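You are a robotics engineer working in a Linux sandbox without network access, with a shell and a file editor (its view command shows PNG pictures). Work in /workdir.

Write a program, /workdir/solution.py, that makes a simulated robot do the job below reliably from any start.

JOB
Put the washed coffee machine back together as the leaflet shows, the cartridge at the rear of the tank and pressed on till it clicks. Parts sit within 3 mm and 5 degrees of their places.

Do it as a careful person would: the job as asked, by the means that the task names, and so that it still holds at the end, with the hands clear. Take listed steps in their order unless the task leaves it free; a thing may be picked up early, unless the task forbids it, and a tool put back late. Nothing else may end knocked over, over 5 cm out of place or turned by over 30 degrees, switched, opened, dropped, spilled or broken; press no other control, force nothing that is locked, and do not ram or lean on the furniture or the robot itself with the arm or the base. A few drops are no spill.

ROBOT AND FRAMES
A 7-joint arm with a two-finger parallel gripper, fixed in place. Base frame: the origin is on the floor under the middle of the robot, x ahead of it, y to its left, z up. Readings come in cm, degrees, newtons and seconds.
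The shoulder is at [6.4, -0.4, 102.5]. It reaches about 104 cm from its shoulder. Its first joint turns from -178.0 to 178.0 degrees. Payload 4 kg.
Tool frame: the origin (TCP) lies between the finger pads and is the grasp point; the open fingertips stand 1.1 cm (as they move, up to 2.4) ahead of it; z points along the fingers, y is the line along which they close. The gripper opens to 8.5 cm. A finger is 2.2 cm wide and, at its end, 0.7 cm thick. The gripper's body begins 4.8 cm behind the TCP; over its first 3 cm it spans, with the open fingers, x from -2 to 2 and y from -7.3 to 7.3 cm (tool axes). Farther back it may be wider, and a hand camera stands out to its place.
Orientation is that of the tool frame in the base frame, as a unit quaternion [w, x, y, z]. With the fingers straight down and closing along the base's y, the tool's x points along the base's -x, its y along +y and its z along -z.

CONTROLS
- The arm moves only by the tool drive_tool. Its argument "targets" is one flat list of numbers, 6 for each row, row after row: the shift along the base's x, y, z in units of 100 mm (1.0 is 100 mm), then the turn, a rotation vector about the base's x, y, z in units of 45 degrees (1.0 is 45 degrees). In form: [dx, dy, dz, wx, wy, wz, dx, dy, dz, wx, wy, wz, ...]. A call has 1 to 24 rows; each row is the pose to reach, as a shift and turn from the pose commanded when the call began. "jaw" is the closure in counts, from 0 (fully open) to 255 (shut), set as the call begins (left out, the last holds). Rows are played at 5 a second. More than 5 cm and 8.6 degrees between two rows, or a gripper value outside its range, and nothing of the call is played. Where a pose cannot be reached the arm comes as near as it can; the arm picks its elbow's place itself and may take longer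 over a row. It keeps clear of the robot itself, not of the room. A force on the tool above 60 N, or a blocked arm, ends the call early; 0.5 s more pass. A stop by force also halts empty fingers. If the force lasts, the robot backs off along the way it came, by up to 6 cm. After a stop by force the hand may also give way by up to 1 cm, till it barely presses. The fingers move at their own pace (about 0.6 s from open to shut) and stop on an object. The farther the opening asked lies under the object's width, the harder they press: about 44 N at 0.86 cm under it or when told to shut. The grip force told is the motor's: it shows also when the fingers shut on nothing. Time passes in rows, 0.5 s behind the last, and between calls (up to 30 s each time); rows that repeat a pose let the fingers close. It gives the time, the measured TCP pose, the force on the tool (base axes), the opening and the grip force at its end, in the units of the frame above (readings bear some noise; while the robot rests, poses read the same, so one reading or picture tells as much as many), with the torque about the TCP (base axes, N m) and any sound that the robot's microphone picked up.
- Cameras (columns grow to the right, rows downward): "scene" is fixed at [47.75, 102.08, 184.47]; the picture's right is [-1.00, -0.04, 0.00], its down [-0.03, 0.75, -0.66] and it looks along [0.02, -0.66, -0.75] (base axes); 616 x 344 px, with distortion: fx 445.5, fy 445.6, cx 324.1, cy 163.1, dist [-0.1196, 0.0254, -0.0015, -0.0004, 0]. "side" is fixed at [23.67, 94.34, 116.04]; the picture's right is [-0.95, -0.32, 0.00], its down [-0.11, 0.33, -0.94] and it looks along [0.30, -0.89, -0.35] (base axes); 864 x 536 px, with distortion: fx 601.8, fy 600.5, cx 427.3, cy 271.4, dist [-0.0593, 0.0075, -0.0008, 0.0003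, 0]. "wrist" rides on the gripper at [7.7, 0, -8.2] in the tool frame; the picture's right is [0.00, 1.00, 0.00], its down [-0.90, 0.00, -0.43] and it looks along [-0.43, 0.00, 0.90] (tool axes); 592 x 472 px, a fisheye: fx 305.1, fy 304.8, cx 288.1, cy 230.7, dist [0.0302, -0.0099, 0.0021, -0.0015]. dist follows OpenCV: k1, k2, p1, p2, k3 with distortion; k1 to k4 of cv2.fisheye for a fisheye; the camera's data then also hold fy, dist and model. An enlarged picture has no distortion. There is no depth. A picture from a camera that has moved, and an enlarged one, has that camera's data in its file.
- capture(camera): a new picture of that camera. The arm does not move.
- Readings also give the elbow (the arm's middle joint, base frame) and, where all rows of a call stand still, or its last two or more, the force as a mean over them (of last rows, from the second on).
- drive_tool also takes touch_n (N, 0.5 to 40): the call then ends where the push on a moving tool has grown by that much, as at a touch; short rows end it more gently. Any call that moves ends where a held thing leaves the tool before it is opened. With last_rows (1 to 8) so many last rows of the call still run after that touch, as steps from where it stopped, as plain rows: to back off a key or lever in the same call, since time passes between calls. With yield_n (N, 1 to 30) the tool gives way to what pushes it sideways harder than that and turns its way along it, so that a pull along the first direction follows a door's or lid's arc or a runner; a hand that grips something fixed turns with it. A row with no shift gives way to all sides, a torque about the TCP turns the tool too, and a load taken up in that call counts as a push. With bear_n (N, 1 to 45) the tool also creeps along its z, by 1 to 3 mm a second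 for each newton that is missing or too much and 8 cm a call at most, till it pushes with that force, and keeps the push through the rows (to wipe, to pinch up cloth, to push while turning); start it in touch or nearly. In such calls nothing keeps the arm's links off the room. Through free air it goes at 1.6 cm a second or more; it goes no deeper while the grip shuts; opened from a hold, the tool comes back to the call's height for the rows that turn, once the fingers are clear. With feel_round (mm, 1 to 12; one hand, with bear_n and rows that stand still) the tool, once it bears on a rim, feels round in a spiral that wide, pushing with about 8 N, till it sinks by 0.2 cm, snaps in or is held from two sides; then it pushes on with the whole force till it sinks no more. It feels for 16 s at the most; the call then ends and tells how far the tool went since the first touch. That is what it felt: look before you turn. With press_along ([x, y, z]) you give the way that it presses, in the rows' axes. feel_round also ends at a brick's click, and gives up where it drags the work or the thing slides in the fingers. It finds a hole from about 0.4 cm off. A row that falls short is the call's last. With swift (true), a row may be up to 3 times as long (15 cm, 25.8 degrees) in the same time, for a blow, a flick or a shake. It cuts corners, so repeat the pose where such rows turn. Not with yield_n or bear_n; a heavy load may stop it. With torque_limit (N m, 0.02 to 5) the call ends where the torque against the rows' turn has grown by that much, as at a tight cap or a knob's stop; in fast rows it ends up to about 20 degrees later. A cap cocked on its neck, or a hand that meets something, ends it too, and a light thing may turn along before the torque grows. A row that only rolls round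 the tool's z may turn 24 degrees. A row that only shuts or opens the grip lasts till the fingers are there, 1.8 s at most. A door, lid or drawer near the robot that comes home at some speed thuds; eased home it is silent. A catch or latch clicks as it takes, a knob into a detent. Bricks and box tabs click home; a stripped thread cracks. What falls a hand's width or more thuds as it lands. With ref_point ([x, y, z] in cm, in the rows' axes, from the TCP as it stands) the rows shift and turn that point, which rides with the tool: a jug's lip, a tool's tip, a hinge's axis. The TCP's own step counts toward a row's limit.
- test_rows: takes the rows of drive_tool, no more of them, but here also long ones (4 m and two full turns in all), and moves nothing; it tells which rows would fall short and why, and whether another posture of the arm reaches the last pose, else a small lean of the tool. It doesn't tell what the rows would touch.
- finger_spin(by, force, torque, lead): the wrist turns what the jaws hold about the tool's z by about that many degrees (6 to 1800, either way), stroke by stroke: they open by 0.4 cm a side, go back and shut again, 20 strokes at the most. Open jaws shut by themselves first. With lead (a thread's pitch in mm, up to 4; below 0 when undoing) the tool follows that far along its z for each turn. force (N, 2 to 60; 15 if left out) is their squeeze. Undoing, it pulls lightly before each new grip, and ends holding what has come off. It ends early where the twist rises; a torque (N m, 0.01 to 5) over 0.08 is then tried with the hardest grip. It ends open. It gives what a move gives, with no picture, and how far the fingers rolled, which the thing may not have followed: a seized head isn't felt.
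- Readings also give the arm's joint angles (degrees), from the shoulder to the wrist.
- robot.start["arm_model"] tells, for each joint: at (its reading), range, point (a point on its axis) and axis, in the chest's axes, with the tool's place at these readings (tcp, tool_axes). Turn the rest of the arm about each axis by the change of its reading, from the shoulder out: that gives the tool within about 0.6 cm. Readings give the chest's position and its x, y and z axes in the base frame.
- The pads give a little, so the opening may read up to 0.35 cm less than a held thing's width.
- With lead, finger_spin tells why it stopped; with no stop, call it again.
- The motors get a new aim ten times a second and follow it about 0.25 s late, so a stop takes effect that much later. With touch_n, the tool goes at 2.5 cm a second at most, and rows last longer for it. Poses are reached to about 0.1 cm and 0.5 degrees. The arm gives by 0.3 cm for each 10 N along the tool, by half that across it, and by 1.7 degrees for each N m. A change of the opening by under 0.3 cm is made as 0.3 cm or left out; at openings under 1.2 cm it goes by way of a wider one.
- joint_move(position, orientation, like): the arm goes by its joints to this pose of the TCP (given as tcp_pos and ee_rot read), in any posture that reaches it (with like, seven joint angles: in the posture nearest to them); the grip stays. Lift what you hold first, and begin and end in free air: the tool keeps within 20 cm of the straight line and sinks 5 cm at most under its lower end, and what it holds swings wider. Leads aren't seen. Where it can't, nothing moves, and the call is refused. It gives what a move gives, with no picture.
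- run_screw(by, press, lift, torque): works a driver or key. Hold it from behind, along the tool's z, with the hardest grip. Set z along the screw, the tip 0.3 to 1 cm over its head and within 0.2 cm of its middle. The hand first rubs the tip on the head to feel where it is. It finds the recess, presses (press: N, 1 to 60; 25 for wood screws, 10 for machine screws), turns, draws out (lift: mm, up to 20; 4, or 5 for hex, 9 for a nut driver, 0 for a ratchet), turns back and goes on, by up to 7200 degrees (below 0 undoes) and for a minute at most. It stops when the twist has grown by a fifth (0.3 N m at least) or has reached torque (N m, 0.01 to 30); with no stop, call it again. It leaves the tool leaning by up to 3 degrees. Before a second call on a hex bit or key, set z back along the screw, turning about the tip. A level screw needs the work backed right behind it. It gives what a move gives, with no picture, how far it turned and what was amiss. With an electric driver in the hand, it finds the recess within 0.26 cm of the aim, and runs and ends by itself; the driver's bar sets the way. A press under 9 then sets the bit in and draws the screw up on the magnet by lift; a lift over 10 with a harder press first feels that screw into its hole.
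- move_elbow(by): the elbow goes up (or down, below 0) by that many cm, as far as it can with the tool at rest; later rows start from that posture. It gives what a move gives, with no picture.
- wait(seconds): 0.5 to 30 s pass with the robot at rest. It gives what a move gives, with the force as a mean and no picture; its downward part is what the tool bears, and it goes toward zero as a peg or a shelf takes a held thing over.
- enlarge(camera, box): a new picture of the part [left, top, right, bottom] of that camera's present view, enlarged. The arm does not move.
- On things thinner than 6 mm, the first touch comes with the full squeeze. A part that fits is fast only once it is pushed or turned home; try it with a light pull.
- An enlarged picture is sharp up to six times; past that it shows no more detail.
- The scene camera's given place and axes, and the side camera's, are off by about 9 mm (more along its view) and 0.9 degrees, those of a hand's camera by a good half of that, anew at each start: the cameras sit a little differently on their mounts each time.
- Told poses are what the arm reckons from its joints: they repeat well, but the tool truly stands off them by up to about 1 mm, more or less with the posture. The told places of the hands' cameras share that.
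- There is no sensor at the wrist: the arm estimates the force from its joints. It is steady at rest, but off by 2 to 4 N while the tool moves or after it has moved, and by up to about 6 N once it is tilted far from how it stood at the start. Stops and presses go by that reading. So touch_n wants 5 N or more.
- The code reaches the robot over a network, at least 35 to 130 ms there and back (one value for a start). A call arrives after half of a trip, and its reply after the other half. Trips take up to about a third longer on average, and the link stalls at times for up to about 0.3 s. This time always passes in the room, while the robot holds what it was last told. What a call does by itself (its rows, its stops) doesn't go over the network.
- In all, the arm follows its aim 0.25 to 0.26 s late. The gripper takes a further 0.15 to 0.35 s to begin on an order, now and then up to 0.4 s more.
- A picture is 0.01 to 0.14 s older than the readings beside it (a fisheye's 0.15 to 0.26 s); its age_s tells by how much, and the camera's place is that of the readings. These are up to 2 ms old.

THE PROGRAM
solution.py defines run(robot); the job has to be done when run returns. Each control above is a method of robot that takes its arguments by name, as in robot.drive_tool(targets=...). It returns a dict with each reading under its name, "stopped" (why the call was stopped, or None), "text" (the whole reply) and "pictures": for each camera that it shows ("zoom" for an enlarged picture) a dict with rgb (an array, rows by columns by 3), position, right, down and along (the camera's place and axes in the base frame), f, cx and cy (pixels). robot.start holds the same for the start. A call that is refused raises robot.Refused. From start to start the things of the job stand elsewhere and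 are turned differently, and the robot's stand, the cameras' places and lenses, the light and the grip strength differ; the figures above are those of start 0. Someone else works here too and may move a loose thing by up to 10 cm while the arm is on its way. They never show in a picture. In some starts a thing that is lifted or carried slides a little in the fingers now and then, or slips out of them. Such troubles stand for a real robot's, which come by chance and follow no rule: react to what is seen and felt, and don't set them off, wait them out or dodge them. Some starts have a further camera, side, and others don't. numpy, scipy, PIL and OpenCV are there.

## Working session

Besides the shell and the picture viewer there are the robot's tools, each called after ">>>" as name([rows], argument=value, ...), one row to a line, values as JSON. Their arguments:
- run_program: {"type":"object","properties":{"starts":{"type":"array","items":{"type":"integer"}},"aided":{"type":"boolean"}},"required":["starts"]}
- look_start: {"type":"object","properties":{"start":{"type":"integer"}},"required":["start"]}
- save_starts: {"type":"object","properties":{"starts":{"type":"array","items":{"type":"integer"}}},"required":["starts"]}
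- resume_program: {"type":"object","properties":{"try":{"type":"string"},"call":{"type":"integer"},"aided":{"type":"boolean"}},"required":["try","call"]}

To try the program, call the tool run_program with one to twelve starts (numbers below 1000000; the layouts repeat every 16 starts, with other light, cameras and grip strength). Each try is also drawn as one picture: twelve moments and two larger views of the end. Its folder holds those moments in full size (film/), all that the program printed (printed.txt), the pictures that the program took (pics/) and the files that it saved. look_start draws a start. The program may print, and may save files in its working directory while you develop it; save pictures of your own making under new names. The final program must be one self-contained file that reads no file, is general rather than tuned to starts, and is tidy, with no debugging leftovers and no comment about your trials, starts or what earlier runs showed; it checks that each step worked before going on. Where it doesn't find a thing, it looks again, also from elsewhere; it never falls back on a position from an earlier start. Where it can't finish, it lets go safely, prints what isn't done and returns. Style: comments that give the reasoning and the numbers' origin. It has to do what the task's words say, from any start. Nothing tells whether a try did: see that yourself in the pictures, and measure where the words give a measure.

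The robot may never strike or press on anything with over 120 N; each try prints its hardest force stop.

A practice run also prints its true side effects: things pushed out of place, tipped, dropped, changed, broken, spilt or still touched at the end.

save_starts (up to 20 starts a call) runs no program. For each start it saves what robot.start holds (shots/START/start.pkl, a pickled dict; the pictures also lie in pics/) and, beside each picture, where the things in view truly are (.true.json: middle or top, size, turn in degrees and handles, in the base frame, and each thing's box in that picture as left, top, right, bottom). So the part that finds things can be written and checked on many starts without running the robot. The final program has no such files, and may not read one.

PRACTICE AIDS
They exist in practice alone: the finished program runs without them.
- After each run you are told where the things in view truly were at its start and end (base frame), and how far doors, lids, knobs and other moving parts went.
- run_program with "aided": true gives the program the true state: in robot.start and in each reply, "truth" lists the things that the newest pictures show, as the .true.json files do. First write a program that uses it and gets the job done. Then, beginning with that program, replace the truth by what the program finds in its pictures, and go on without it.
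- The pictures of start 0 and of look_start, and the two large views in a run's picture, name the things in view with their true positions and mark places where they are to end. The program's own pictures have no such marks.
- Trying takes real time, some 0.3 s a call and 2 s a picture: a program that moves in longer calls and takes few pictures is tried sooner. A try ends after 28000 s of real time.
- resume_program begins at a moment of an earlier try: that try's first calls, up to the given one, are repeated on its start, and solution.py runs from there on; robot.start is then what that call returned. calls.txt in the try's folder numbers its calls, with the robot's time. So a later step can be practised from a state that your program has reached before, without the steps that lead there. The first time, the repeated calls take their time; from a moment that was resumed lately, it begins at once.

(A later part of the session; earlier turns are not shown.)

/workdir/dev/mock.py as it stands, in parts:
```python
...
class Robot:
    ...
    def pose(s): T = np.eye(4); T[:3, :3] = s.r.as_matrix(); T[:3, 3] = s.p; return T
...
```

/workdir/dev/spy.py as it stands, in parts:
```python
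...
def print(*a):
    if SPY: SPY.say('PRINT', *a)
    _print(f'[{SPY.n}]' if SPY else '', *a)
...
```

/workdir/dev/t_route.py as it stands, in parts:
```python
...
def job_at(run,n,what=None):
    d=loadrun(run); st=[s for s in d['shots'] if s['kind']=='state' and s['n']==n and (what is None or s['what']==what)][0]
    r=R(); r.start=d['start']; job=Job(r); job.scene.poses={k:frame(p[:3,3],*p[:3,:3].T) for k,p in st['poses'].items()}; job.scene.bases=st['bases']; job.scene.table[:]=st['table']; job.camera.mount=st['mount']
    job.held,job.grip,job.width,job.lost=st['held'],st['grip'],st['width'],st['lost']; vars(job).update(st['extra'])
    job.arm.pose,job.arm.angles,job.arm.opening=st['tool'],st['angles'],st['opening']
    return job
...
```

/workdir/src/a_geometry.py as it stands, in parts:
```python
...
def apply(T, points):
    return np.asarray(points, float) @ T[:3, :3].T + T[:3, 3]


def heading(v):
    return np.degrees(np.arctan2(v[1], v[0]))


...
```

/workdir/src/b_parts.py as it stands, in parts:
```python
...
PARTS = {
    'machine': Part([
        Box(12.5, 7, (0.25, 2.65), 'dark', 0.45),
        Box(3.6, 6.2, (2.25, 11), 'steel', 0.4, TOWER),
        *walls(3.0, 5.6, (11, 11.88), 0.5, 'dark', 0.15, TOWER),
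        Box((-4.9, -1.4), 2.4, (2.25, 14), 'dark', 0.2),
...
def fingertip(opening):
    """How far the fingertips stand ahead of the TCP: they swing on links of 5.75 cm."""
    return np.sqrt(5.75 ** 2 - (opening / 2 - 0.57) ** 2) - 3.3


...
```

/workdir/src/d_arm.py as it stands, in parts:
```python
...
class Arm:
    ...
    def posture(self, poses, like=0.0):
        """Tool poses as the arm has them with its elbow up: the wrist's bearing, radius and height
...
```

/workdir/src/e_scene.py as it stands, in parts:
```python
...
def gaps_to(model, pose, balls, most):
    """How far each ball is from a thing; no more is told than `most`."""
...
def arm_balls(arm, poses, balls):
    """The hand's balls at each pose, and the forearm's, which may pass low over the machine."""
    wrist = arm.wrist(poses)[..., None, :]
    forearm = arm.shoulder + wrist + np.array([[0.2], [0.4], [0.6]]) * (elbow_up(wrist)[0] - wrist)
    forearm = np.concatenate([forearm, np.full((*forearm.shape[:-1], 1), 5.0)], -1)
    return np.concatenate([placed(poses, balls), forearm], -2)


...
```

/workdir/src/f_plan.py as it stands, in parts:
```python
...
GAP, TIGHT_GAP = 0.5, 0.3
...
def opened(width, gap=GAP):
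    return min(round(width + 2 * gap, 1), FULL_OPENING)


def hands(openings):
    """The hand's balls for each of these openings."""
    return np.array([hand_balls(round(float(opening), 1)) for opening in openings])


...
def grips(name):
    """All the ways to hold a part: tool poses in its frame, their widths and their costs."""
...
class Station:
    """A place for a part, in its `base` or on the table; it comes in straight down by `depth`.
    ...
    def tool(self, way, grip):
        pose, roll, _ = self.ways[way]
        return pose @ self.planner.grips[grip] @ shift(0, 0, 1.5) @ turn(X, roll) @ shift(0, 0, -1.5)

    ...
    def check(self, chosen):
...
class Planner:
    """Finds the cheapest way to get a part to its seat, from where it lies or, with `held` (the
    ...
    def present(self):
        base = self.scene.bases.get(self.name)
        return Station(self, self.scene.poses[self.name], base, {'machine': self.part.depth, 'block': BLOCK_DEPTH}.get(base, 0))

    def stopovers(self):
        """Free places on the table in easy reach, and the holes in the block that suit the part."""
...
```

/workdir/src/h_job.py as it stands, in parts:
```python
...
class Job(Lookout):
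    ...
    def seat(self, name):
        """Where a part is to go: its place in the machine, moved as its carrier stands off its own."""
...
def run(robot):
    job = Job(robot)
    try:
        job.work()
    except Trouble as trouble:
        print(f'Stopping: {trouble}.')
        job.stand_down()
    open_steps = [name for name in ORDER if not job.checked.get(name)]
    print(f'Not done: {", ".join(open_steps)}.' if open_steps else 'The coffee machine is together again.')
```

```bash
cd /workdir && cat > dev/t_why.py <<'EOF'
from t_route import *
import t_plan
run,n,name=sys.argv[1],int(sys.argv[2]),sys.argv[3]
job=job_at(run,n,'take'); arm,scene=job.arm,job.scene
print({k:(p[:3,3].round(1),round(heading(p[:3,0]))) for k,p in scene.poses.items() if k in('machine','block',name,'outlet arm')}, arm.shoulder)
pl=Planner(arm,scene,name)
for pl.gap,pl.rolls in ((GAP, [0]), (TIGHT_GAP, [0, -2, 2]), (GAP, [0, -4, 4, -8, 8, -14, 14])):
    t=time.time()
    start=pl.present(); goal=Station(pl,job.seat(name),'machine',pl.part.depth)
    for lab,st in (('start',start),('goal',goal)):
        a=np.isfinite(st.cost).any(0).sum()
        st.check(np.flatnonzero(~st.checked))
        ok=np.isfinite(st.cost).any(0)
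        print(lab,a,ok.sum(),st.cost.min(),time.time()-t)
        if lab=='goal':
            for g in np.argsort(st.cost.min(0)+pl.costs)[:8]:
                w=st.cost[:,g].argmin()
                if np.isfinite(st.cost[w,g]):
                    T=st.tool(w,g); print('   ',g,st.cost[w,g].round(1),pl.costs[g],'tip',apply(pl.grips[g],(0,0,fingertip(pl.widths[g]))).round(1),'y',pl.grips[g][:3,1].round(1),'z',pl.grips[g][:3,2].round(2),'roll/fall',st.ways[w][1:], arm.posture(T).round(0))
    for st in pl.stopovers():
        if st.base:
            st.check(np.flatnonzero(~st.checked)); ok2=np.isfinite(st.cost).any(0); oks=np.isfinite(st.cost[st.seated]).any(0)
            print('  block',round(heading(st.pose[:3,0])),ok2.sum(),(ok2&np.isfinite(start.cost).any(0)).sum(),(oks&ok).sum())
EOF
cd dev && python3 t_why.py 017_start15 354 scoop
```

```text
{'machine': (array([79., 17., 74.]), -1), 'block': (array([50. , 31.3, 74. ]), -95), 'scoop': (array([43.9, 22.9, 74.2]), -51), 'outlet arm': (array([54.5, 15. , 74. ]), -99)} [  6.01  -0.01 102.48]
start 1168 0 inf 0.1222238540649414
goal 413 72 2.2995708 0.8898646831512451
    4616 3.3 0.8 tip [0.  0.6 3.3] y [-1.  0.  0.] z [ 0.    0.77 -0.64] roll/fall (0, np.float64(1.0)) [-11.  71.  -0. -49.  87. -72.]
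    4093 3.3 0.8 tip [0.  0.6 3.3] y [1. 0. 0.] z [ 0.    0.77 -0.64] roll/fall (0, np.float64(1.0)) [-11.  71.  -0. -49.  87. 108.]
    4621 3.0 1.2 tip [0.  0.1 2.9] y [-1.  0.  0.] z [ 0.    0.64 -0.77] roll/fall (0, np.float64(1.5)) [ -8.  71.   4. -40.  83. -76.]
    4090 3.0 1.2 tip [0.  0.1 2.9] y [1. 0. 0.] z [ 0.    0.64 -0.77] roll/fall (0, np.float64(1.5)) [ -8.  71.   4. -40.  83. 104.]
    4617 3.1 1.2 tip [0.  0.4 3.5] y [-1.  0.  0.] z [ 0.    0.77 -0.64] roll/fall (0, np.float64(1.0)) [-11.  71.   0. -49.  87. -72.]
    5542 3.1 1.2 tip [0.  0.3 3.7] y [-1.  0.  0.] z [ 0.    0.77 -0.64] roll/fall (0, np.float64(1.0)) [-11.  71.   0. -49.  87. -72.]
    4094 3.1 1.2 tip [0.  0.4 3.5] y [1. 0. 0.] z [ 0.    0.77 -0.64] roll/fall (0, np.float64(1.0)) [-11.  71.   0. -49.  87. 108.]
    5121 3.1 1.2 tip [0.  0.3 3.7] y [1. 0. 0.] z [ 0.    0.77 -0.64] roll/fall (0, np.float64(1.0)) [-11.  71.   0. -49.  87. 108.]
  block -95 342 0 3
  block -65 517 0 1
  block -35 428 0 2
  block -5 362 0 3
  block 25 349 0 4
  block 55 331 0 0
  block 85 373 0 0
  block 115 524 0 0
  block 145 442 0 0
  block 175 390 0 0
  block -155 356 0 4
  block -125 292 0 4
start 1208 0 inf 0.4041309356689453
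goal 571 144 1.9908695 2.9316914081573486
    4616 3.0 0.8 tip [0.  0.6 3.3] y [-1.  0.  0.] z [ 0.    0.77 -0.64] roll/fall (2, np.float64(1.0)) [-11.  70.  -0. -50.  82. -69.]
    4093 3.0 0.8 tip [0.  0.6 3.3] y [1. 0. 0.] z [ 0.    0.77 -0.64] roll/fall (-2, np.float64(1.0)) [-11.  70.  -0. -50.  82. 111.]
    4621 2.7 1.2 tip [0.  0.1 2.9] y [-1.  0.  0.] z [ 0.    0.64 -0.77] roll/fall (2, np.float64(1.5)) [ -8.  70.   4. -41.  79. -73.]
    4090 2.7 1.2 tip [0.  0.1 2.9] y [1. 0. 0.] z [ 0.    0.64 -0.77] roll/fall (-2, np.float64(1.5)) [ -8.  70.   4. -41.  79. 107.]
    5542 2.7 1.2 tip [0.  0.3 3.7] y [-1.  0.  0.] z [ 0.    0.77 -0.64] roll/fall (2, np.float64(1.0)) [-11.  70.   0. -50.  83. -69.]
    4617 2.7 1.2 tip [0.  0.4 3.5] y [-1.  0.  0.] z [ 0.    0.77 -0.64] roll/fall (2, np.float64(1.0)) [-11.  70.   0. -50.  83. -69.]
    5121 2.8 1.2 tip [0.  0.3 3.7] y [1. 0. 0.] z [ 0.    0.77 -0.64] roll/fall (-2, np.float64(1.0)) [-11.  70.   0. -50.  83. 111.]
    4094 2.8 1.2 tip [0.  0.4 3.5] y [1. 0. 0.] z [ 0.    0.77 -0.64] roll/fall (-2, np.float64(1.0)) [-11.  70.   0. -50.  83. 111.]
  block -95 394 0 8
  block -65 555 0 1
  block -35 445 0 3
  block -5 400 0 3
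  block 25 400 0 9
  block 55 351 0 1
  block 85 426 0 0
  block 115 565 0 0
  block 145 466 0 0
  block 175 430 0 0
  block -155 405 0 4
  block -125 311 0 9
start 1406 0 inf 0.7120170593261719
goal 1059 231 2.0398872 8.473848581314087
    4616 3.0 0.8 tip [0.  0.6 3.3] y [-1.  0.  0.] z [ 0.    0.77 -0.64] roll/fall (4, np.float64(1.0)) [-11.  69.  -0. -51.  78. -66.]
    4093 3.1 0.8 tip [0.  0.6 3.3] y [1. 0. 0.] z [ 0.    0.77 -0.64] roll/fall (-4, np.float64(1.0)) [-11.  69.  -0. -51.  78. 114.]
    5542 2.8 1.2 tip [0.  0.3 3.7] y [-1.  0.  0.] z [ 0.    0.77 -0.64] roll/fall (4, np.float64(1.0)) [-11.  69.   0. -51.  79. -66.]
    4617 2.8 1.2 tip [0.  0.4 3.5] y [-1.  0.  0.] z [ 0.    0.77 -0.64] roll/fall (4, np.float64(1.0)) [-11.  69.   0. -51.  79. -66.]
    4621 2.8 1.2 tip [0.  0.1 2.9] y [-1.  0.  0.] z [ 0.    0.64 -0.77] roll/fall (4, np.float64(1.5)) [ -8.  69.   4. -42.  74. -71.]
    4090 2.8 1.2 tip [0.  0.1 2.9] y [1. 0. 0.] z [ 0.    0.64 -0.77] roll/fall (-4, np.float64(1.5)) [ -8.  69.   4. -42.  74. 109.]
    5121 2.9 1.2 tip [0.  0.3 3.7] y [1. 0. 0.] z [ 0.    0.77 -0.64] roll/fall (-4, np.float64(1.0)) [-11.  69.   0. -51.  79. 114.]
    4094 2.9 1.2 tip [0.  0.4 3.5] y [1. 0. 0.] z [ 0.    0.77 -0.64] roll/fall (-4, np.float64(1.0)) [-11.  69.   0. -51.  79. 114.]
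  block -95 613 0 19
  block -65 776 0 10
  block -35 581 0 15
  block -5 644 0 16
  block 25 630 0 20
  block 55 535 0 5
  block 85 658 0 4
  block 115 809 0 4
  block 145 620 0 4
  block 175 665 0 6
  block -155 630 0 16
  block -125 508 0 19
```

```bash
cd /workdir/dev && cat > t_why2.py <<'EOF'
from t_route import *
run,n,name=sys.argv[1],int(sys.argv[2]),sys.argv[3]
job=job_at(run,n,'take'); arm,scene=job.arm,job.scene
print(scene.table, scene.poses[name], job.lost, {k:p[:3,3].round(1) for k,p in scene.poses.items()})
pl=Planner(arm,scene,name); pl.gap,pl.rolls=GAP,[0]
st=pl.present()
order=np.argsort(st.cost[0]+pl.costs)[:400:20]
for g in order:
    T=st.tool(0,g); b=arm_balls(arm,T[None],hands([opened(pl.widths[g])]))
    gaps={k:gaps_to(PARTS[k].model,p,b,3).min().round(2) for k,p in scene.poses.items() if k!=name}
    print(g,st.cost[0,g].round(1),T[:3,3].round(1),T[:3,2].round(2),{k:v for k,v in gaps.items() if v<2},(b[...,2]-b[...,3]).min().round(2))
EOF
python3 t_why2.py 017_start15 354 scoop; grep -n "scoop" ../runs/017_start15/log.txt | head -30 | cut -c1-200
```

```text
[[ 0.    1.    0.   73.47]
 [-1.    0.    0.    6.44]
 [ 0.   -0.    1.   74.04]
 [ 0.    0.    0.    1.  ]] [[ 0.63  0.05 -0.77 43.86]
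 [-0.77  0.04 -0.63 22.95]
 [ 0.    1.    0.06 74.21]
 [ 0.    0.    0.    1.  ]] {} {'leaflet': array([ 92.1, -25.1,  74. ]), 'machine': array([79., 17., 74.]), 'block': array([50. , 31.3, 74. ]), 'scoop': array([43.9, 22.9, 74.2]), 'outlet arm': array([54.5, 15. , 74. ]), 'tank': array([70.5, 17.1, 85. ]), 'cartridge': array([70.6, 20.3, 85.4]), 'pipe': array([70.5, 17.2, 85.4]), 'tank lid': array([70.5, 17.2, 94.5]), 'jug': array([84. , 17. , 76.7]), 'jug lid': array([84. , 17. , 83.9]), 'tube': array([84. , 16.9, 78.6]), 'bracket': array([76. , 17.1, 88. ]), 'basket': array([84. , 16.9, 87.3]), 'mesh': array([84. , 17. , 87.7]), 'basket lid': array([84.1, 16.8, 92.7])}
570 2.2 [37.3 17.  74.8] [-0.33  0.94 -0.02] {} 68.1
40 2.3 [37.  17.  74.8] [ 0.18  0.98 -0.05] {} 68.32
572 2.2 [37.7 15.9 74.8] [-0.33  0.94 -0.02] {'outlet arm': np.float64(1.51)} 68.13
4060 2.2 [41.7 20.6 74.4] [-0.33  0.94 -0.02] {'outlet arm': np.float64(-2.11)} 67.85
5101 2.2 [41.3 19.5 74.5] [-0.33  0.94 -0.02] {'outlet arm': np.float64(-1.57)} 67.91
64 2.2 [36.9 15.7 74.9] [-0.16  0.99 -0.03] {} 68.25
53 2.2 [37.1 15.5 74.9] [ 0.01  1.   -0.04] {} 68.32
3841 2.4 [40.6 21.6 74.4] [ 0.86 -0.51 -0.02] {} 67.83
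5883 2.2 [40.9 18.5 74.5] [-0.33  0.94 -0.02] {'outlet arm': np.float64(-1.27)} 67.98
603 2.3 [36.8 15.5 74.9] [ 0.18  0.98 -0.05] {} 68.4
4844 2.3 [39.7 21.6 74.5] [ 0.76 -0.65 -0.01] {} 67.8
3842 2.3 [40.1 21.9 74.4] [ 0.86 -0.51 -0.02] {} 67.84
610 3.3 [37.  17.  74.8] [ 0.35  0.93 -0.06] {} 68.37
3811 2.8 [40.4 21.3 74.5] [ 0.98 -0.18 -0.04] {} 68.0
4074 2.2 [42.3 19.5 74.4] [-0.16  0.99 -0.03] {'outlet arm': np.float64(-0.59)} 67.94
586 2.2 [38.  15.5 74.8] [-0.16  0.99 -0.03] {} 68.2
3855 2.3 [40.6 22.5 74.4] [ 0.76 -0.65 -0.01] {} 67.72
3865 2.3 [40.9 22.6 74.4] [ 0.63 -0.77  0.  ] {} 67.62
237 2.3 [35.4 18.6 74.8] [ 0.63 -0.77  0.  ] {} 67.94
606 2.3 [37.3 15.3 74.9] [ 0.18  0.98 -0.05] {} 68.38
156:[  34   58.5]  > find scoop
157:[  34   58.5]   fit scoop sup 0.70 n 136 moved [ 0.04 -0.   -0.24] [-1.35  1.68  1.22]
158:[  34   58.5]   fit scoop sup 0.63 n 110 moved [-0.12 -0.07  0.02] [ 0.19 -0.28 -3.76]
159:[  34   58.5]   fit scoop sup 0.63 n 110 moved [-0.01 -0.01 -0.  ] [ 0.41 -0.21 -0.4 ]
160:[  34   58.5]   fit scoop sup 0.51 n 171 moved [ 0.09  0.37 -0.02] [-0.19 -0.52  2.32]
161:[  34   58.5]   fit scoop sup 0.52 n 171 moved [ 0.01  0.   -0.01] [-0.16 -0.8  -0.05]
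162:[  34   58.5]   fit scoop sup 0.44 n 194 moved [-1.17  0.23  0.01] [-0.12 -0.44  2.44]
163:[  34   58.5]   fit scoop sup 0.44 n 196 moved [-0.03  0.08  0.04] [ 0.14 -1.76  2.34]
164:[  34   58.5]  < find True scoop: d[-0.15 -0.08 -0.19] yaw -2.3 tilt 87.8/90 (2.1s)
183:[  34   58.5]  fit scoop sup 0.70 n 133 moved [ 0.03  0.09 -0.2 ] [-1.04  1.16  0.69]
1288:[ 354  765.5] > take scoop
1290:[ 354  765.5]  <! next_step Trouble('no grip gets the scoop to its place')
1291:[ 354  765.5] <! take Trouble('no grip gets the scoop to its place')
1292:[ 354  765.5] PRINT Trying again: no grip gets the scoop to its place.
1293:[ 354  765.5] > take scoop
1295:[ 354  765.5]  <! next_step Trouble('no grip gets the scoop to its place')
1296:[ 354  765.5] <! take Trouble('no grip gets the scoop to its place')
1297:[ 354  765.5] PRINT Trying again: no grip gets the scoop to its place.
1298:[ 354  765.5] > take scoop
1300:[ 354  765.5]  <! next_step Trouble('no grip gets the scoop to its place')
1301:[ 354  765.5] <! take Trouble('no grip gets the scoop to its place')
1302:[ 354  765.5] PRINT Trying again: no grip gets the scoop to its place.
1303:[ 354  765.5] > take scoop
1305:[ 354  765.5]  <! next_step Trouble('no grip gets the scoop to its place')
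1306:[ 354  765.5] <! take Trouble('no grip gets the scoop to its place')
1307:[ 354  765.5] PRINT Trying again: no grip gets the scoop to its place.
1308:[ 354  765.5] > take scoop
1310:[ 354  765.5]  <! next_step Trouble('no grip gets the scoop to its place')
1311:[ 354  765.5] <! take Trouble('no grip gets the scoop to its place')
1312:[ 354  765.5] PRINT Trying again: no grip gets the scoop to its place.
```

```bash
cd /workdir && cat runs/017_start11/printed.txt | head -20; W=200 ./lg 017_start11 372 388 'fit |view|< refit |< settle' | head -60; cat runs/017_start12/printed.txt
```

```text
[49] HEARD 49 thud tank
[49] Trying again: the tank has slipped out of the fingers.
[384] HEARD 384 thud scoop
[384] Trying again: the scoop has slipped out of the fingers.
[385] HEARD 385 thud, thud None
[412] Trying again: no grip gets the scoop to its place.
[412] Trying again: no grip gets the scoop to its place.
[412] Trying again: no grip gets the scoop to its place.
[412] Trying again: no grip gets the scoop to its place.
[412] Trying again: no grip gets the scoop to its place.
[412] Trying again: no grip gets the scoop to its place.
[412] Trying again: no grip gets the scoop to its place.
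[412] Trying again: no grip gets the scoop to its place.
[412] Stopping: trying again is of no use.
[413] Not done: scoop, outlet arm.
[415] OFF: scoop [  9.52 -17.33 -80.6 ] yaw -167 tilt 86; outlet arm [ -2.29 -21.26 -21.9 ] yaw -122 tilt 0
[415] calls 415 time 892.0 cpu 275
[ 372 795.1] . joint 0 [21.55 47.76 91. ] F [0.4 0.8 0.8] w 1.93 q [ 76 34 0 86 8 61 -32] 
[ 373 797.0] . drive 5 {'jaw': 171} [21.56 47.75 90.99] F [0.41 0.81 0.81] w 2.84 q [ 76 34 0 86 8 61 -32] 
[ 375 798.1] . drive 1 {'touch_n': 12.0} [21.56 47.64 90.89] F [0.1 1.4 1.1] w 2.84 q [ 77 34 0 86 8 61 -32] 
[ 377 801.3] . drive 12 {'touch_n': 7.0} [21.93 47.58 87.44] F [-0.1 2.5 0.9] w 2.84 q [ 76 36 0 89 9 56 -32] 
[ 379 804.2] . drive 10 {'touch_n': 7.0} [22.34 47.48 84.99] F [-0.1 1.5 1.2] w 2.84 q [ 76 39 1 90 10 53 -34] 
[ 380 806.3] . drive 5 {'jaw': 237} [22.34 47.49 85.01] F [-0.06 1.45 1.46] w 1.8 q [ 76 39 1 90 10 53 -34] 
[ 381 808.8] . drive 7 {'touch_n': 20} [22.3 47.48 88.96] F [-0.9 1.6 1.5] w 1.8 q [ 76 35 1 88 9 58 -33] 
[ 382 808.8] > refit_held
[ 382 808.8] < refit_held 0.8250798549868561 scoop: d[ 0.02 0.12 -0.05] yaw 0.3 tilt 8.0/8 (0.0s)
[ 382 808.8] < take scoop: d[ 0.02 0.12 -0.05] yaw 0.3 tilt 8.0/8; machine: d[ 0.08 0.05 -0.02] yaw -0.4 tilt 0.0/0 (0.7s)
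[ 382 808.8] > put scoop
[ 382 808.8] > next_step
[ 382 808.8] < next_step machine[0f2.0 c2.7] grips [-0.07 0.02 8.27]a90w1.8/c0.0 (0.0s)
[ 382 808.8] > travel
[ 383 811.0] . drive 6 [ 22.33 47.54 108.23] F [-0.3 0.7 -0.5] w 1.8 q [ 76 27 -1 64 8 90 -28] 
[ 384 816.9] . joint 0 [ 47.58 41.43 108.41] F [0.7 0.7 1.7] w 0.68 q [44 40 -2 41 2 98 77] the held thing left the tool; the commanded pose is now the measured one [('heard', 'thud')]
[ 384 816.9] PRINT HEARD 384 thud scoop
[ 384 816.9] <! travel Trouble('the scoop has slipped out of the fingers')
[ 384 816.9] <! put Trouble('the scoop has slipped out of the fingers')
[ 384 816.9] PRINT Trying again: the scoop has slipped out of the fingers.
[ 384 816.9] > travel
[ 385 821.4] . joint 0 [ 43.79 37. 107.26] F [-1. 2.4 0.8] w 0.68 q [44 22 0 76 -1 71 7] [('heard', 'thud, thud')]
[ 385 821.4] PRINT HEARD 385 thud, thud None
[ 386 824.4] . drive 5 {'jaw': 0} [ 43.8 37.01 107.21] F [0.07 2.45 1.08] w 8.51 q [44 22 0 76 -1 71 7] 
[ 387 825.3] . drive 1 {'touch_n': 12.0} [ 43.79 36.97 107.18] F [0.1 2.5 0.5] w 8.51 q [43 22 0 76 -2 71 7] 
[ 388 825.3] > find_in_holder scoop
[ 388 825.3] < find_in_holder False (0.3s)
[ 388 825.3] > find scoop
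[ 388 825.3] < find False (0.8s)
[ 388 825.3] > travel
[50] HEARD 50 thud tank
[50] Trying again: the tank has slipped out of the fingers.
[197] HEARD 197 thud tank lid
[197] Trying again: the tank lid has slipped out of the fingers.
[333] Trying again: the basket has slipped out of the fingers.
[342] Trying again: the basket is not where it was.
[461] Trying again: the scoop stops 0.9 cm short.
[468] Trying again: the scoop stops 1.0 cm short.
[498] Trying again: the scoop stops 0.9 cm short.
[552] Not done: outlet arm.
[554] OFF: basket lid [ 0.2  -0.09 -0.03] yaw 0 tilt 2; outlet arm [ 0.26  0.03 -0.1 ] yaw -1 tilt 1
[554] calls 554 time 1111.0 cpu 97
```

```bash
cd /workdir && for r in runs/01[3-7]*; do grep -H "held thing left" $r/log.txt 2>/dev/null | sed 's/runs\///; s/\/log.txt//; s/the held thing.*measured one//; s/  */ /g' | cut -c1-170; grep -A1 "held thing left" $r/log.txt 2>/dev/null | grep -o "HEARD.*"; done; ls runs/017_start11 runs/017_start11/film
```

```text
016_start1:[ 90 173.4] . joint 0 [89.95 27.88 98.87] F [-3.8 6.8 1.9] w 0.0 q [ 22 54 -1 70 -46 -19 37] [('heard', 'thud')]
016_start1:[ 108 211.9] . drive 24 [ 90.78 30.35 103.9 ] F [-1.6 0.4 0.7] w 0.0 q [17 62 0 21 -9 52 45] stopped in row 1: [('heard', 'thud')]
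016_start1:[ 411 991.7] . drive 10 [69.18 24.97 97.58] F [ 0.2 1.2 -0.7] w 6.24 q [ 26 55 2 33 8 89 -70] stopped in row 5: 
016_start1:[ 710 1591.0] . joint 0 [ 61.03 -32.46 101.88] F [ 2.7 3.5 -0.7] w 1.16 q [-27 47 0 40 9 90 -74] [('heard', 'thud')]
HEARD 90 thud cartridge
HEARD 108 thud cartridge
HEARD 710 thud basket lid
016_start7:[ 125 260.5] . joint 0 [ 36.49 47.37 109.13] F [-0.8 -0.6 2.6] w 0.0 q [ 57 37 0 46 0 97 -48] [('heard', 'thud')]
HEARD 125 thud pipe
017_start11:[ 49 106.5] . drive 7 [ 40.46 55.19 102.93] F [-0.5 0.8 0. ] w 0.0 q [ 58 55 2 21 -2 104 -88] stopped in row 7: [('heard', 'thud')]
017_start11:[ 384 816.9] . joint 0 [ 47.58 41.43 108.41] F [0.7 0.7 1.7] w 0.68 q [44 40 -2 41 2 98 77] [('heard', 'thud')]
HEARD 49 thud tank
HEARD 384 thud scoop
017_start12:[ 50 113.2] . joint 0 [ 73.3 34.29 101.99] F [-0.4 1.9 -1.2] w 4.59 q [ 34 48 -1 44 22 64 -45] [('heard', 'thud')]
017_start12:[ 197 413.8] . drive 9 [ 62.83 51.4 105.39] F [-0.7 1.6 -0.6] w 0.0 q [ 28 60 -3 20 -34 85 68] stopped in row 9: [('heard', 'thud')]
017_start12:[ 333 674.1] . drive 7 [ 48.59 -21.09 92.51] F [-0.6 1.1 -0.5] w 0.0 q [-31 26 2 98 -12 52 -23] stopped in row 4: 
HEARD 50 thud tank
HEARD 197 thud tank lid
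runs/017_start11:
calls.txt
film
film.png
log.txt
pics
printed.txt
shots.pkl
solution.py

runs/017_start11/film:
00_0s.png
01_25s.png
02_90s.png
03_119s.png
04_151s.png
05_205s.png
06_295s.png
07_375s.png
08_470s.png
09_587s.png
10_809s.png
11_892s.png
```

View /workdir/runs/017_start11/film.png

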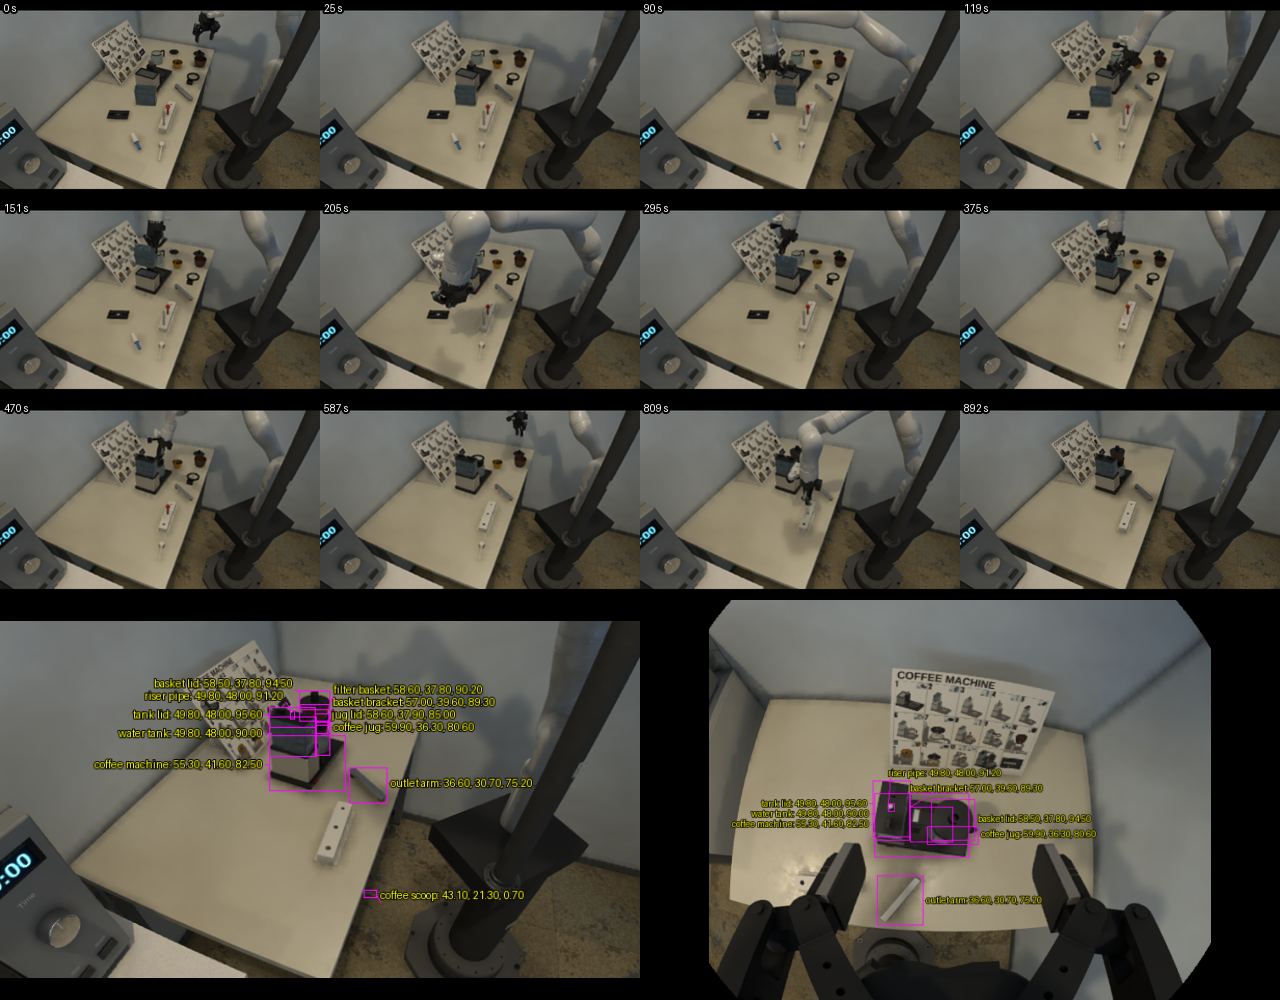

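```bash
cd /workdir && for r in runs/01[5-7]*; do echo "$(basename $r): $(grep -v 'HEARD\|OFF\|calls\|no grip' $r/printed.txt | sed 's/Trying again: //; s/The coffee machine is together again/OK/' | tr '\n' ' ' | cut -c1-420)"; done
```

```text
015_start0: [165] The tank lid doesn't sit well and is set right. [198] The tank lid doesn't sit well and is set right. [263] The jug doesn't sit well and is set right. [317] The jug lid doesn't sit well and is set right. [322] the jug lid has been moved. [335] The jug lid doesn't sit well and is set right. [340] the jug lid has been moved. [411] The bracket doesn't sit well and is set right. [444] The bracket doesn't sit well a
015_start1: [71] the tank is not where it was. [114] there is no free way for the arm. [115] there is no free way for the arm. [116] there is no free way for the arm. [360] The basket doesn't sit well and is set right. [367] the fingers met something 0.5 cm short of the basket. [422] The mesh doesn't sit well and is set right. [455] The mesh doesn't sit well and is set right. [559] the scoop has been moved. [624] The outlet arm 
015_start13: [137] The cartridge doesn't sit well and is set right. [163] The cartridge doesn't sit well and is set right. [170] the fingers met something 0.5 cm short of the cartridge. [280] Stopping: the cartridge is nowhere to be seen. [281] Not done: cartridge, pipe, tank lid, jug, jug lid, tube, bracket, basket, mesh, basket lid, scoop, outlet arm. 
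015_start3: [258] the bracket stops 2.1 cm short. [267] the bracket stops 1.5 cm short. [296] the bracket stops 1.4 cm short. [336] the mesh is not where it was. [416] the scoop has been moved. [477] The outlet arm doesn't sit well and is set right. [509] The outlet arm doesn't sit well and is set right. [515] the outlet arm has been moved. [538] Not done: outlet arm. 
015_start5: [70] The tank doesn't sit well and is set right. [294] The bracket doesn't sit well and is set right. [327] The bracket doesn't sit well and is set right. [394] The basket doesn't sit well and is set right. [489] the scoop has been moved. [558] Not done: basket. 
015_start6: [52] the machine is not where it was. [248] The tube doesn't sit well and is set right. [280] The tube doesn't sit well and is set right. [367] The basket doesn't sit well and is set right. [400] The basket doesn't sit well and is set right. [477] Stopping: trying again is of no use. [478] Not done: tube, scoop, outlet arm. 
015_start7: [265] The bracket doesn't sit well and is set right. [317] The bracket doesn't sit well and is set right. [383] The basket doesn't sit well and is set right. [417] The basket doesn't sit well and is set right. [432] the machine is not where it was. [440] the machine is not where it was. [448] the machine is not where it was. [458] the machine is not where it was. [466] the machine is not where it was. [476] the machi
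015_start9: [74] The tank doesn't sit well and is set right. [79] the tank has been moved. [91] The tank doesn't sit well and is set right. [431] The basket lid doesn't sit well and is set right. [436] the basket lid has been moved. [449] the basket lid is not in its seat. [497] Stopping: the basket lid is nowhere to be seen. [498] Not done: basket lid, scoop, outlet arm. 
016_start0: [65] the cartridge is not where it was. [365] the scoop is not where it was. [438] OK. 
016_start1: [53] the machine is not where it was. [90] the cartridge has slipped out of the fingers. [108] the cartridge has slipped out of the fingers. [262] the jug stops 0.4 cm short. [273] the jug stops 0.2 cm short. [304] the jug stops 0.5 cm short. [317] the jug stops 0.3 cm short. [360] The jug doesn't sit well and is set right. [380] the jug stops 0.4 cm short. [391] the jug stops 0.4 cm short. [411] the jug has slipped 
016_start13: [345] there is no free way for the arm. [381] the scoop has been moved. [442] OK. 
016_start2: [370] the scoop has been moved. [431] OK. 
016_start3: [364] the scoop has been moved. [435] Not done: tank. 
016_start4: [64] the cartridge is not where it was. [350] the machine is not where it was. [388] The basket lid doesn't sit well and is set right. [457] the scoop has been moved. [537] Not done: tank lid, basket lid. 
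016_start7: [125] the pipe has slipped out of the fingers. [129] Stopping: trying again is of no use. [130] Not done: pipe, tank lid, jug, jug lid, tube, bracket, basket, mesh, basket lid, scoop, outlet arm. 
016_start9: [391] the scoop has been moved. [451] OK. 
017_start10: [429] OK. 
017_start11: [49] the tank has slipped out of the fingers. [384] the scoop has slipped out of the fingers. [412] Stopping: trying again is of no use. [413] Not done: scoop, outlet arm. 
017_start12: [50] the tank has slipped out of the fingers. [197] the tank lid has slipped out of the fingers. [333] the basket has slipped out of the fingers. [342] the basket is not where it was. [461] the scoop stops 0.9 cm short. [468] the scoop stops 1.0 cm short. [498] the scoop stops 0.9 cm short. [552] Not done: outlet arm. 
017_start14: [151] Stopping: the block is nowhere to be seen. [152] Not done: tank, cartridge, pipe, tank lid, jug, jug lid, tube, bracket, basket, mesh, basket lid, scoop, outlet arm. 
017_start15: [354] Stopping: trying again is of no use. [355] Not done: scoop, outlet arm. 
017_start5: [199] the jug lid is not where it was. [238] The jug lid doesn't sit well and is set right. [468] OK. 
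017_start6: [119] the cartridge doesn't click. [439] OK. 
017_start8: [345] the scoop is not where it was. [364] the block is not where it was. [443] OK. 
```

```bash
cd /workdir && W=210 ./lg 017_start12 450 470 'fit |view|> |< settle' | head -50
```

```text
[ 450 907.6] . drive 10 {'touch_n': 7.0} [52.31 44.12 84.82] F [-3.5 0.5 -1.8] w 2.75 q [ 38 57 -2 52 -10 73 25] 
[ 451 909.5] . drive 5 {'jaw': 237} [52.31 44.14 84.86] F [-3.88 0.83 -1.36] w 1.8 q [ 38 57 -2 52 -10 73 25] 
[ 452 912.0] . drive 7 {'touch_n': 20} [52.3 44.1 88.91] F [-1.6 0.4 -4.3] w 1.8 q [ 38 55 -2 49 -10 78 24] 
[ 453 912.0] < refit_held 0.6846571603804652 scoop: d[ 0.07 0. -0.07] yaw -0.1 tilt 11.1/11 (0.0s)
[ 453 912.0] < take scoop: d[ 0.07 0. -0.07] yaw -0.1 tilt 11.1/11; machine: d[ 0.12 -0.08 -0.13] yaw -0.2 tilt 0.0/0 (0.7s)
[ 453 912.0] < next_step machine[0f2.0 c2.7] grips [0.06 0.01 8.31]a-90w1.8/c0.0 (0.0s)
[ 454 914.3] . drive 7 [ 49.28 41.78 110.95] F [-1.3 0.7 -2. ] w 1.8 q [ 38 49 -2 20 -10 112 17] 
[ 455 921.5] . joint 0 [ 62.78 19.84 108.22] F [-1.8 0.7 -2.1] w 1.8 q [ 20 44 1 34 -1 102 -108] 
[ 457 929.5] . drive 7 {'touch_n': 12.0} [62.81 19.76 91.44] F [ 0.3 1.1 -2.5] w 1.8 q [ 20 46 2 61 -1 74 -108] 
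[ 458 929.5] < refit_held 0.8131731701897643 scoop: d[-0.05 -0.07 -0.14] yaw -0.4 tilt 0.5/1 (0.0s)
[ 458 929.5] < line_up None scoop: d[-0.05 -0.07 -0.14] yaw -0.4 tilt 0.5/1; machine: d[ 0.05 0.07 -0.13] yaw 0.2 tilt 0.0/0 (0.4s)
[ 459 931.0] . drive 3 [62.73 19.87 91.44] F [ 0. 3.3 -3.3] w 1.8 q [ 20 46 2 62 -1 72 -108] 
[ 460 933.3] . drive 8 {'touch_n': 7.0} [62.69 19.92 90.16] F [-2.2 0.7 -1.5] w 1.8 q [ 20 46 2 63 -1 70 -108] TOUCH@8
[ 460 933.3] < lower 0.9124626621878775 (0.0s)
[ 461 934.7] . drive 4 {'touch_n': 20} [62.73 19.95 91.4 ] F [-1.6 1.1 -2.4] w 1.8 q [ 20 46 2 61 -1 73 -108] 
[ 461 934.7] <! put Trouble('the scoop stops 0.9 cm short')
[ 461 934.7] PRINT Trying again: the scoop stops 0.9 cm short.
[ 461 934.7] < next_step machine[0f2.0 c2.7] grips [0.08 0.01 8.29]a-90w1.8/c0.0 (0.0s)
[ 462 935.6] . joint 0 [62.67 19.9 91.44] F [-0.9 1.8 -2.6] w 1.8 q [ 20 46 1 62 0 73 -108] 
[ 464 937.8] . drive 1 {'touch_n': 12.0} [62.8 19.91 91.43] F [ 0.5 2.2 -2.7] w 1.8 q [ 20 46 1 62 0 72 -108] 
[ 465 937.8] < refit_held 0.833077717041062 scoop: d[ 0. -0.03 -0.05] yaw 0.1 tilt 0.1/0 (0.0s)
[ 465 937.8] < line_up None scoop: d[ 0. -0.03 -0.05] yaw 0.1 tilt 0.1/0; machine: d[ 0.03 -0.03 -0.13] yaw -0.2 tilt 0.0/0 (0.4s)
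[ 466 939.3] . drive 3 [62.7 19.87 91.46] F [-0.8 1.2 -2.4] w 1.8 q [ 20 46 1 62 0 72 -108] 
[ 467 941.8] . drive 8 {'touch_n': 7.0} [62.53 19.98 90.22] F [-1.9 0.3 -0.5] w 1.8 q [ 20 46 1 64 0 70 -108] TOUCH@8
[ 467 941.8] < lower 0.9748582635502174 (0.0s)
[ 468 943.1] . drive 4 {'touch_n': 20} [62.64 19.79 91.49] F [-1.8 -0.5 -2.3] w 1.8 q [ 20 46 1 62 -1 73 -108] 
[ 468 943.1] <! put Trouble('the scoop stops 1.0 cm short')
[ 468 943.1] PRINT Trying again: the scoop stops 1.0 cm short.
[ 468 943.1] < next_step block[0 c0.0] block[0 c0.0] machine[0f2.0 c2.7] grips [0.07 0.01 8.29]a-90w1.8/c0.0 [0.07 0.01 8.29]a-90w1.8/c0.0 (1.2s)
[ 469 946.2] . drive 6 [ 62.64 19.8 111.2 ] F [-1.9 0.5 -1.2] w 1.8 q [ 20 47 3 23 -2 111 -108] 
[ 470 956.5] . joint 0 [ 49.98 44.35 108.22] F [-1.3 0.9 -2.3] w 1.8 q [ 44 51 -4 20 3 109 80] 
```

```bash
cd /workdir && W=170 ./lg 017_start12 490 552 'fit |view|> |< settle|joint|next_step|let_go|refit_held' | head -70; cd dev && python3 show.py 017_start12 458 465 495 502 -c 2 -s 600
```

```text
[ 490 999.8] < take scoop: d[-0.03 -0.01 -0.18] yaw -0.2 tilt 2.2/2; machine: d[ 0.03 -0.03 -0.13] yaw -0.2 tilt 0.0/0 (1.0s)
[ 491 1002.0] . drive 7 [ 48.2 42.23 111.22] F [-1.8 0.4 -2.5] w 1.8 q [ 44 48 2 20 -4 113 -98] 
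[ 494 1019.3] . drive 7 {'touch_n': 12.0} [62.7 20. 91.4] F [-2.2 0.7 -1.1] w 1.8 q [18 46 -2 62 2 72 71] 
[ 495 1019.3] < line_up None scoop: d[-0.02 -0.01 -0.2 ] yaw -0.0 tilt 0.1/0; machine: d[ 0.09 0.03 -0.13] yaw 0.4 tilt 0.0/0 (0.3s)
[ 496 1020.8] . drive 3 [62.75 19.89 91.53] F [-0.4 1.9 -1.5] w 1.8 q [18 46 -2 62 2 73 71] 
[ 497 1023.3] . drive 9 {'touch_n': 7.0} [62.84 20.07 90.17] F [-1.2 1.6 -1.7] w 1.8 q [18 47 -2 62 2 71 71] TOUCH@9
[ 497 1023.3] < lower 0.9061239124076508 (0.0s)
[ 498 1024.7] . drive 4 {'touch_n': 20} [62.75 19.89 91.47] F [-2.1 1.1 -3. ] w 1.8 q [18 46 -2 62 2 72 71] 
[ 498 1024.7] <! put Trouble('the scoop stops 0.9 cm short')
[ 498 1024.7] PRINT Trying again: the scoop stops 0.9 cm short.
[ 501 1026.7] . drive 1 {'touch_n': 12.0} [62.75 19.91 91.53] F [-1.1 0.8 -3.3] w 1.8 q [18 46 -2 62 2 73 71] 
[ 502 1026.7] < line_up None scoop: d[ 0.04 0.02 -0.17] yaw -0.6 tilt 0.1/0; machine: d[ 0.1 0.02 -0.13] yaw 0.5 tilt 0.0/0 (0.3s)
[ 503 1028.2] . drive 3 [62.75 19.89 91.45] F [-1.5 0.7 -2.3] w 1.8 q [18 46 -2 62 2 72 71] 
[ 504 1030.3] . drive 8 {'touch_n': 7.0} [62.57 19.87 89.75] F [ 0.2 1.6 -1.4] w 1.8 q [19 46 -1 64 1 69 71] 
[ 505 1032.7] . drive 9 {'touch_n': 7.0} [62.56 19.81 89.32] F [ 0.2 2. -1.1] w 1.8 q [19 46 -1 65 1 68 72] 
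[ 505 1032.7] < lower 0 (0.0s)
[ 506 1034.6] . drive 5 {'jaw': 180} [62.51 19.8 89.29] F [-1.75 1.07 -1.24] w 2.48 q [19 46 -1 64 1 69 72] 
[ 507 1036.4] . drive 6 [62.52 19.8 92.29] F [-1.7 2.2 -1.9] w 2.48 q [19 45 -1 62 1 73 72] 
[ 507 1036.4] < put scoop: d[ 0.04 -0.02 -4.43] yaw -0.5 tilt 0.0/0; machine: d[ 0.1 0.02 -0.13] yaw 0.5 tilt 0.0/0 (0.7s)
[ 508 1036.4] < measure (np.float64(0.7825570596922758), np.True_) scoop: d[ 0.03 0.01 -0.13] yaw -0.4 tilt 0.3/0 (0.1s)
[ 508 1036.4] < sits True scoop: d[ 0.03 0.01 -0.13] yaw -0.4 tilt 0.3/0 (0.1s)
[ 509 1038.2] . drive 4 [ 62.5 19.81 102.82] F [-2.6 0. -0.9] w 2.48 q [19 42 -2 47 2 90 72] 
[ 511 1044.3] . drive 5 {'jaw': 0} [43.56 30.98 94.8 ] F [-2.33 1.59 -0.66] w 8.53 q [62 39 1 84 37 78 16] 
[ 512 1046.6] . drive 3 {'touch_n': 12.0} [43.59 30.93 90.81] F [-2.2 2.5 -1. ] w 8.53 q [62 42 1 86 38 74 13] 
[ 513 1046.6] < tell_ends None outlet arm: d[ 0.04 -0.08 -0.13] yaw 0.2 tilt 0.0/0 (0.7s)
[ 514 1048.5] . drive 3 [43.59 30.96 97.79] F [-2. 2.8 1. ] w 8.53 q [62 37 0 82 37 82 19] 
[ 516 1053.5] . drive 5 {'jaw': 159} [50.7 22.23 96.91] F [-0.57 -0.35 -2.35] w 3.26 q [24 23 -1 93 -3 54 17] 
[ 519 1060.3] . drive 6 {'touch_n': 12.0} [50.68 22.31 83.33] F [-1.7 0.2 -1.4] w 3.26 q [ 24 34 -2 104 -3 32 18] 
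[ 521 1063.3] . drive 12 {'touch_n': 7.0} [51.24 22.55 79.94] F [-0.2 2.3 -0.4] w 3.26 q [ 24 39 -2 104 -3 28 18] 
[ 523 1066.0] . drive 10 {'touch_n': 7.0} [51.59 22.89 77.47] F [-1.6 2.5 -1.4] w 3.26 q [ 23 42 -2 104 -3 25 19] 
[ 524 1068.0] . drive 5 {'jaw': 225} [51.59 22.89 77.48] F [-1.72 2.51 -1.29] w 2.21 q [ 23 42 -2 104 -3 25 19] 
[ 525 1069.3] . drive 4 [51.58 22.89 78.7 ] F [-2. 1.6 -2.3] w 2.21 q [ 23 40 -2 103 -3 26 19] 
[ 526 1069.3] < take outlet arm: d[-0.05 -0.04 -0.12] yaw -1.0 tilt 0.1/0; machine: d[ 0.11 0.03 -0.13] yaw 0.0 tilt 0.0/0 (1.9s)
[ 527 1071.7] . drive 8 [ 51.55 22.86 104.14] F [-0.7 1. -2.8] w 2.21 q [25 21 0 82 -3 67 17] 
[ 530 1076.8] . drive 1 {'touch_n': 12.0} [ 67.96 19.31 101.89] F [-1.9 1.5 -1.8] w 2.21 q [12 50 -1 35 -9 93 78] 
[ 531 1076.8] < line_up None outlet arm: d[-0.04 0.1 -0.11] yaw -0.1 tilt 8.5/0; pipe: d[ 0.04 0.03 -0.13] yaw 0.0 tilt 0.1/0 (0.6s)
[ 532 1078.7] . drive 4 [ 67.83 18.9 101.84] F [-2.3 2.2 -0.8] w 2.21 q [ 6 49 -5 40 -15 89 82] 
[ 533 1078.7] < line_up None outlet arm: d[0.01 0.06 0.15] yaw 0.3 tilt 2.8/9; pipe: d[ 0.05 0.04 -0.13] yaw 0.0 tilt 0.1/0 (0.5s)
[ 534 1080.5] . drive 3 [ 67.87 18.75 101.75] F [-0.1 0.1 -0.9] w 2.21 q [ 4 48 -7 42 -17 87 83] 
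[ 535 1080.5] < line_up None outlet arm: d[0.06 0.14 0.21] yaw 0.3 tilt 0.1/12; pipe: d[ 0.03 0.1 -0.13] yaw 0.0 tilt 0.1/0 (0.5s)
[ 536 1082.2] . drive 3 [ 67.91 18.75 101.64] F [ 0.8 0.4 -0.6] w 2.21 q [ 5 48 -6 42 -16 88 83] 
[ 537 1084.7] . drive 9 {'touch_n': 7.0} [ 67.85 18.84 100.38] F [-0.3 2.6 -1. ] w 2.21 q [ 5 48 -6 45 -16 84 84] TOUCH@9
[ 538 1088.3] . drive 8 {'bear_n': 9, 'press_along': [0, 0, -1], 'feel_round': 4} [67.91 18.64 99.29] F [-0.62 2.12 4.52] w 2.21 q [ 5 48 -6 47 -16 82 83] stopped in row 
[ 538 1088.3] < lower 0 (0.0s)
[ 539 1090.2] . drive 5 {'jaw': 168} [67.91 18.65 99.29] F [-1. 1.82 -0.45] w 2.89 q [ 5 48 -6 47 -16 82 83] 
[ 540 1092.0] . drive 6 [ 67.92 17.61 102.03] F [-2.7 1.4 -2.5] w 2.89 q [ 4 48 -6 43 -16 87 82] 
[ 540 1092.0] < put outlet arm: d[ 0.02 0.15 -2.33] yaw -0.1 tilt 0.0/12; machine: d[-0.02 0.11 -0.13] yaw 0.1 tilt 0.0/0 (2.3s)
[ 541 1092.0] < measure (np.float64(0.7721875810046828), np.True_) outlet arm: d[-0.11 0.29 0.08] yaw 0.5 tilt 1.0/1 (0.1s)
[ 541 1092.0] < sits True outlet arm: d[-0.11 0.29 0.08] yaw 0.5 tilt 1.0/1 (0.1s)
[ 543 1100.0] . drive 5 {'jaw': 0} [ 62.01 17.01 111.36] F [-1.14 0.67 -0.83] w 8.53 q [18 30 0 55 1 84 -8] 
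[ 544 1100.7] . drive 1 {'touch_n': 12.0} [ 62.01 17.01 111.36] F [-1.2 0.6 -0.9] w 8.53 q [18 30 0 55 1 84 -8] 
[ 547 1104.5] . drive 1 {'touch_n': 12.0} [ 51.86 20.31 106.21] F [-2.4 1.7 -1.1] w 8.53 q [ 41 10 -2 105 44 48 6] 
[ 551 1111.0] . drive 1 {'touch_n': 12.0} [ 56.02 8.48 107.06] F [-2.1 1.2 -2.1] w 8.53 q [ -4 10 2 103 -39 47 -26] 
[ 552 1111.0] < measure (np.float64(0.6781956324067966), np.True_) tank: d[ 0.08 0.03 -0.13] yaw -1.2 tilt 0.0/0 (0.3s)
[ 552 1111.0] < measure (np.float64(0.8065625002106347), np.True_) tank lid: d[ 0.05 0.03 -0.06] yaw -0.2 tilt 0.0/0 (0.2s)
[ 552 1111.0] < measure (np.float64(0.7215927126818003), np.True_) jug: d[ 0.01 0.13 -0.1 ] yaw 0.1 tilt 0.0/0 (0.2s)
[ 552 1111.0] < measure (np.float64(0.6955675704237594), np.True_) bracket: d[-0.05 0.01 -0.09] yaw -0.1 tilt 0.7/2 (0.2s)
[ 552 1111.0] < measure (np.float64(0.7228976501988212), np.True_) basket lid: d[ 0.04 0.09 -0.11] yaw 0.0 tilt 1.5/2 (0.2s)
[ 552 1111.0] < measure (np.float64(0.7242955682379235), np.False_) outlet arm: d[ 0.14 0.04 -0.16] yaw 0.5 tilt 1.1/1 (0.2s)
[ 552 1111.0] PRINT Not done: outlet arm.
```

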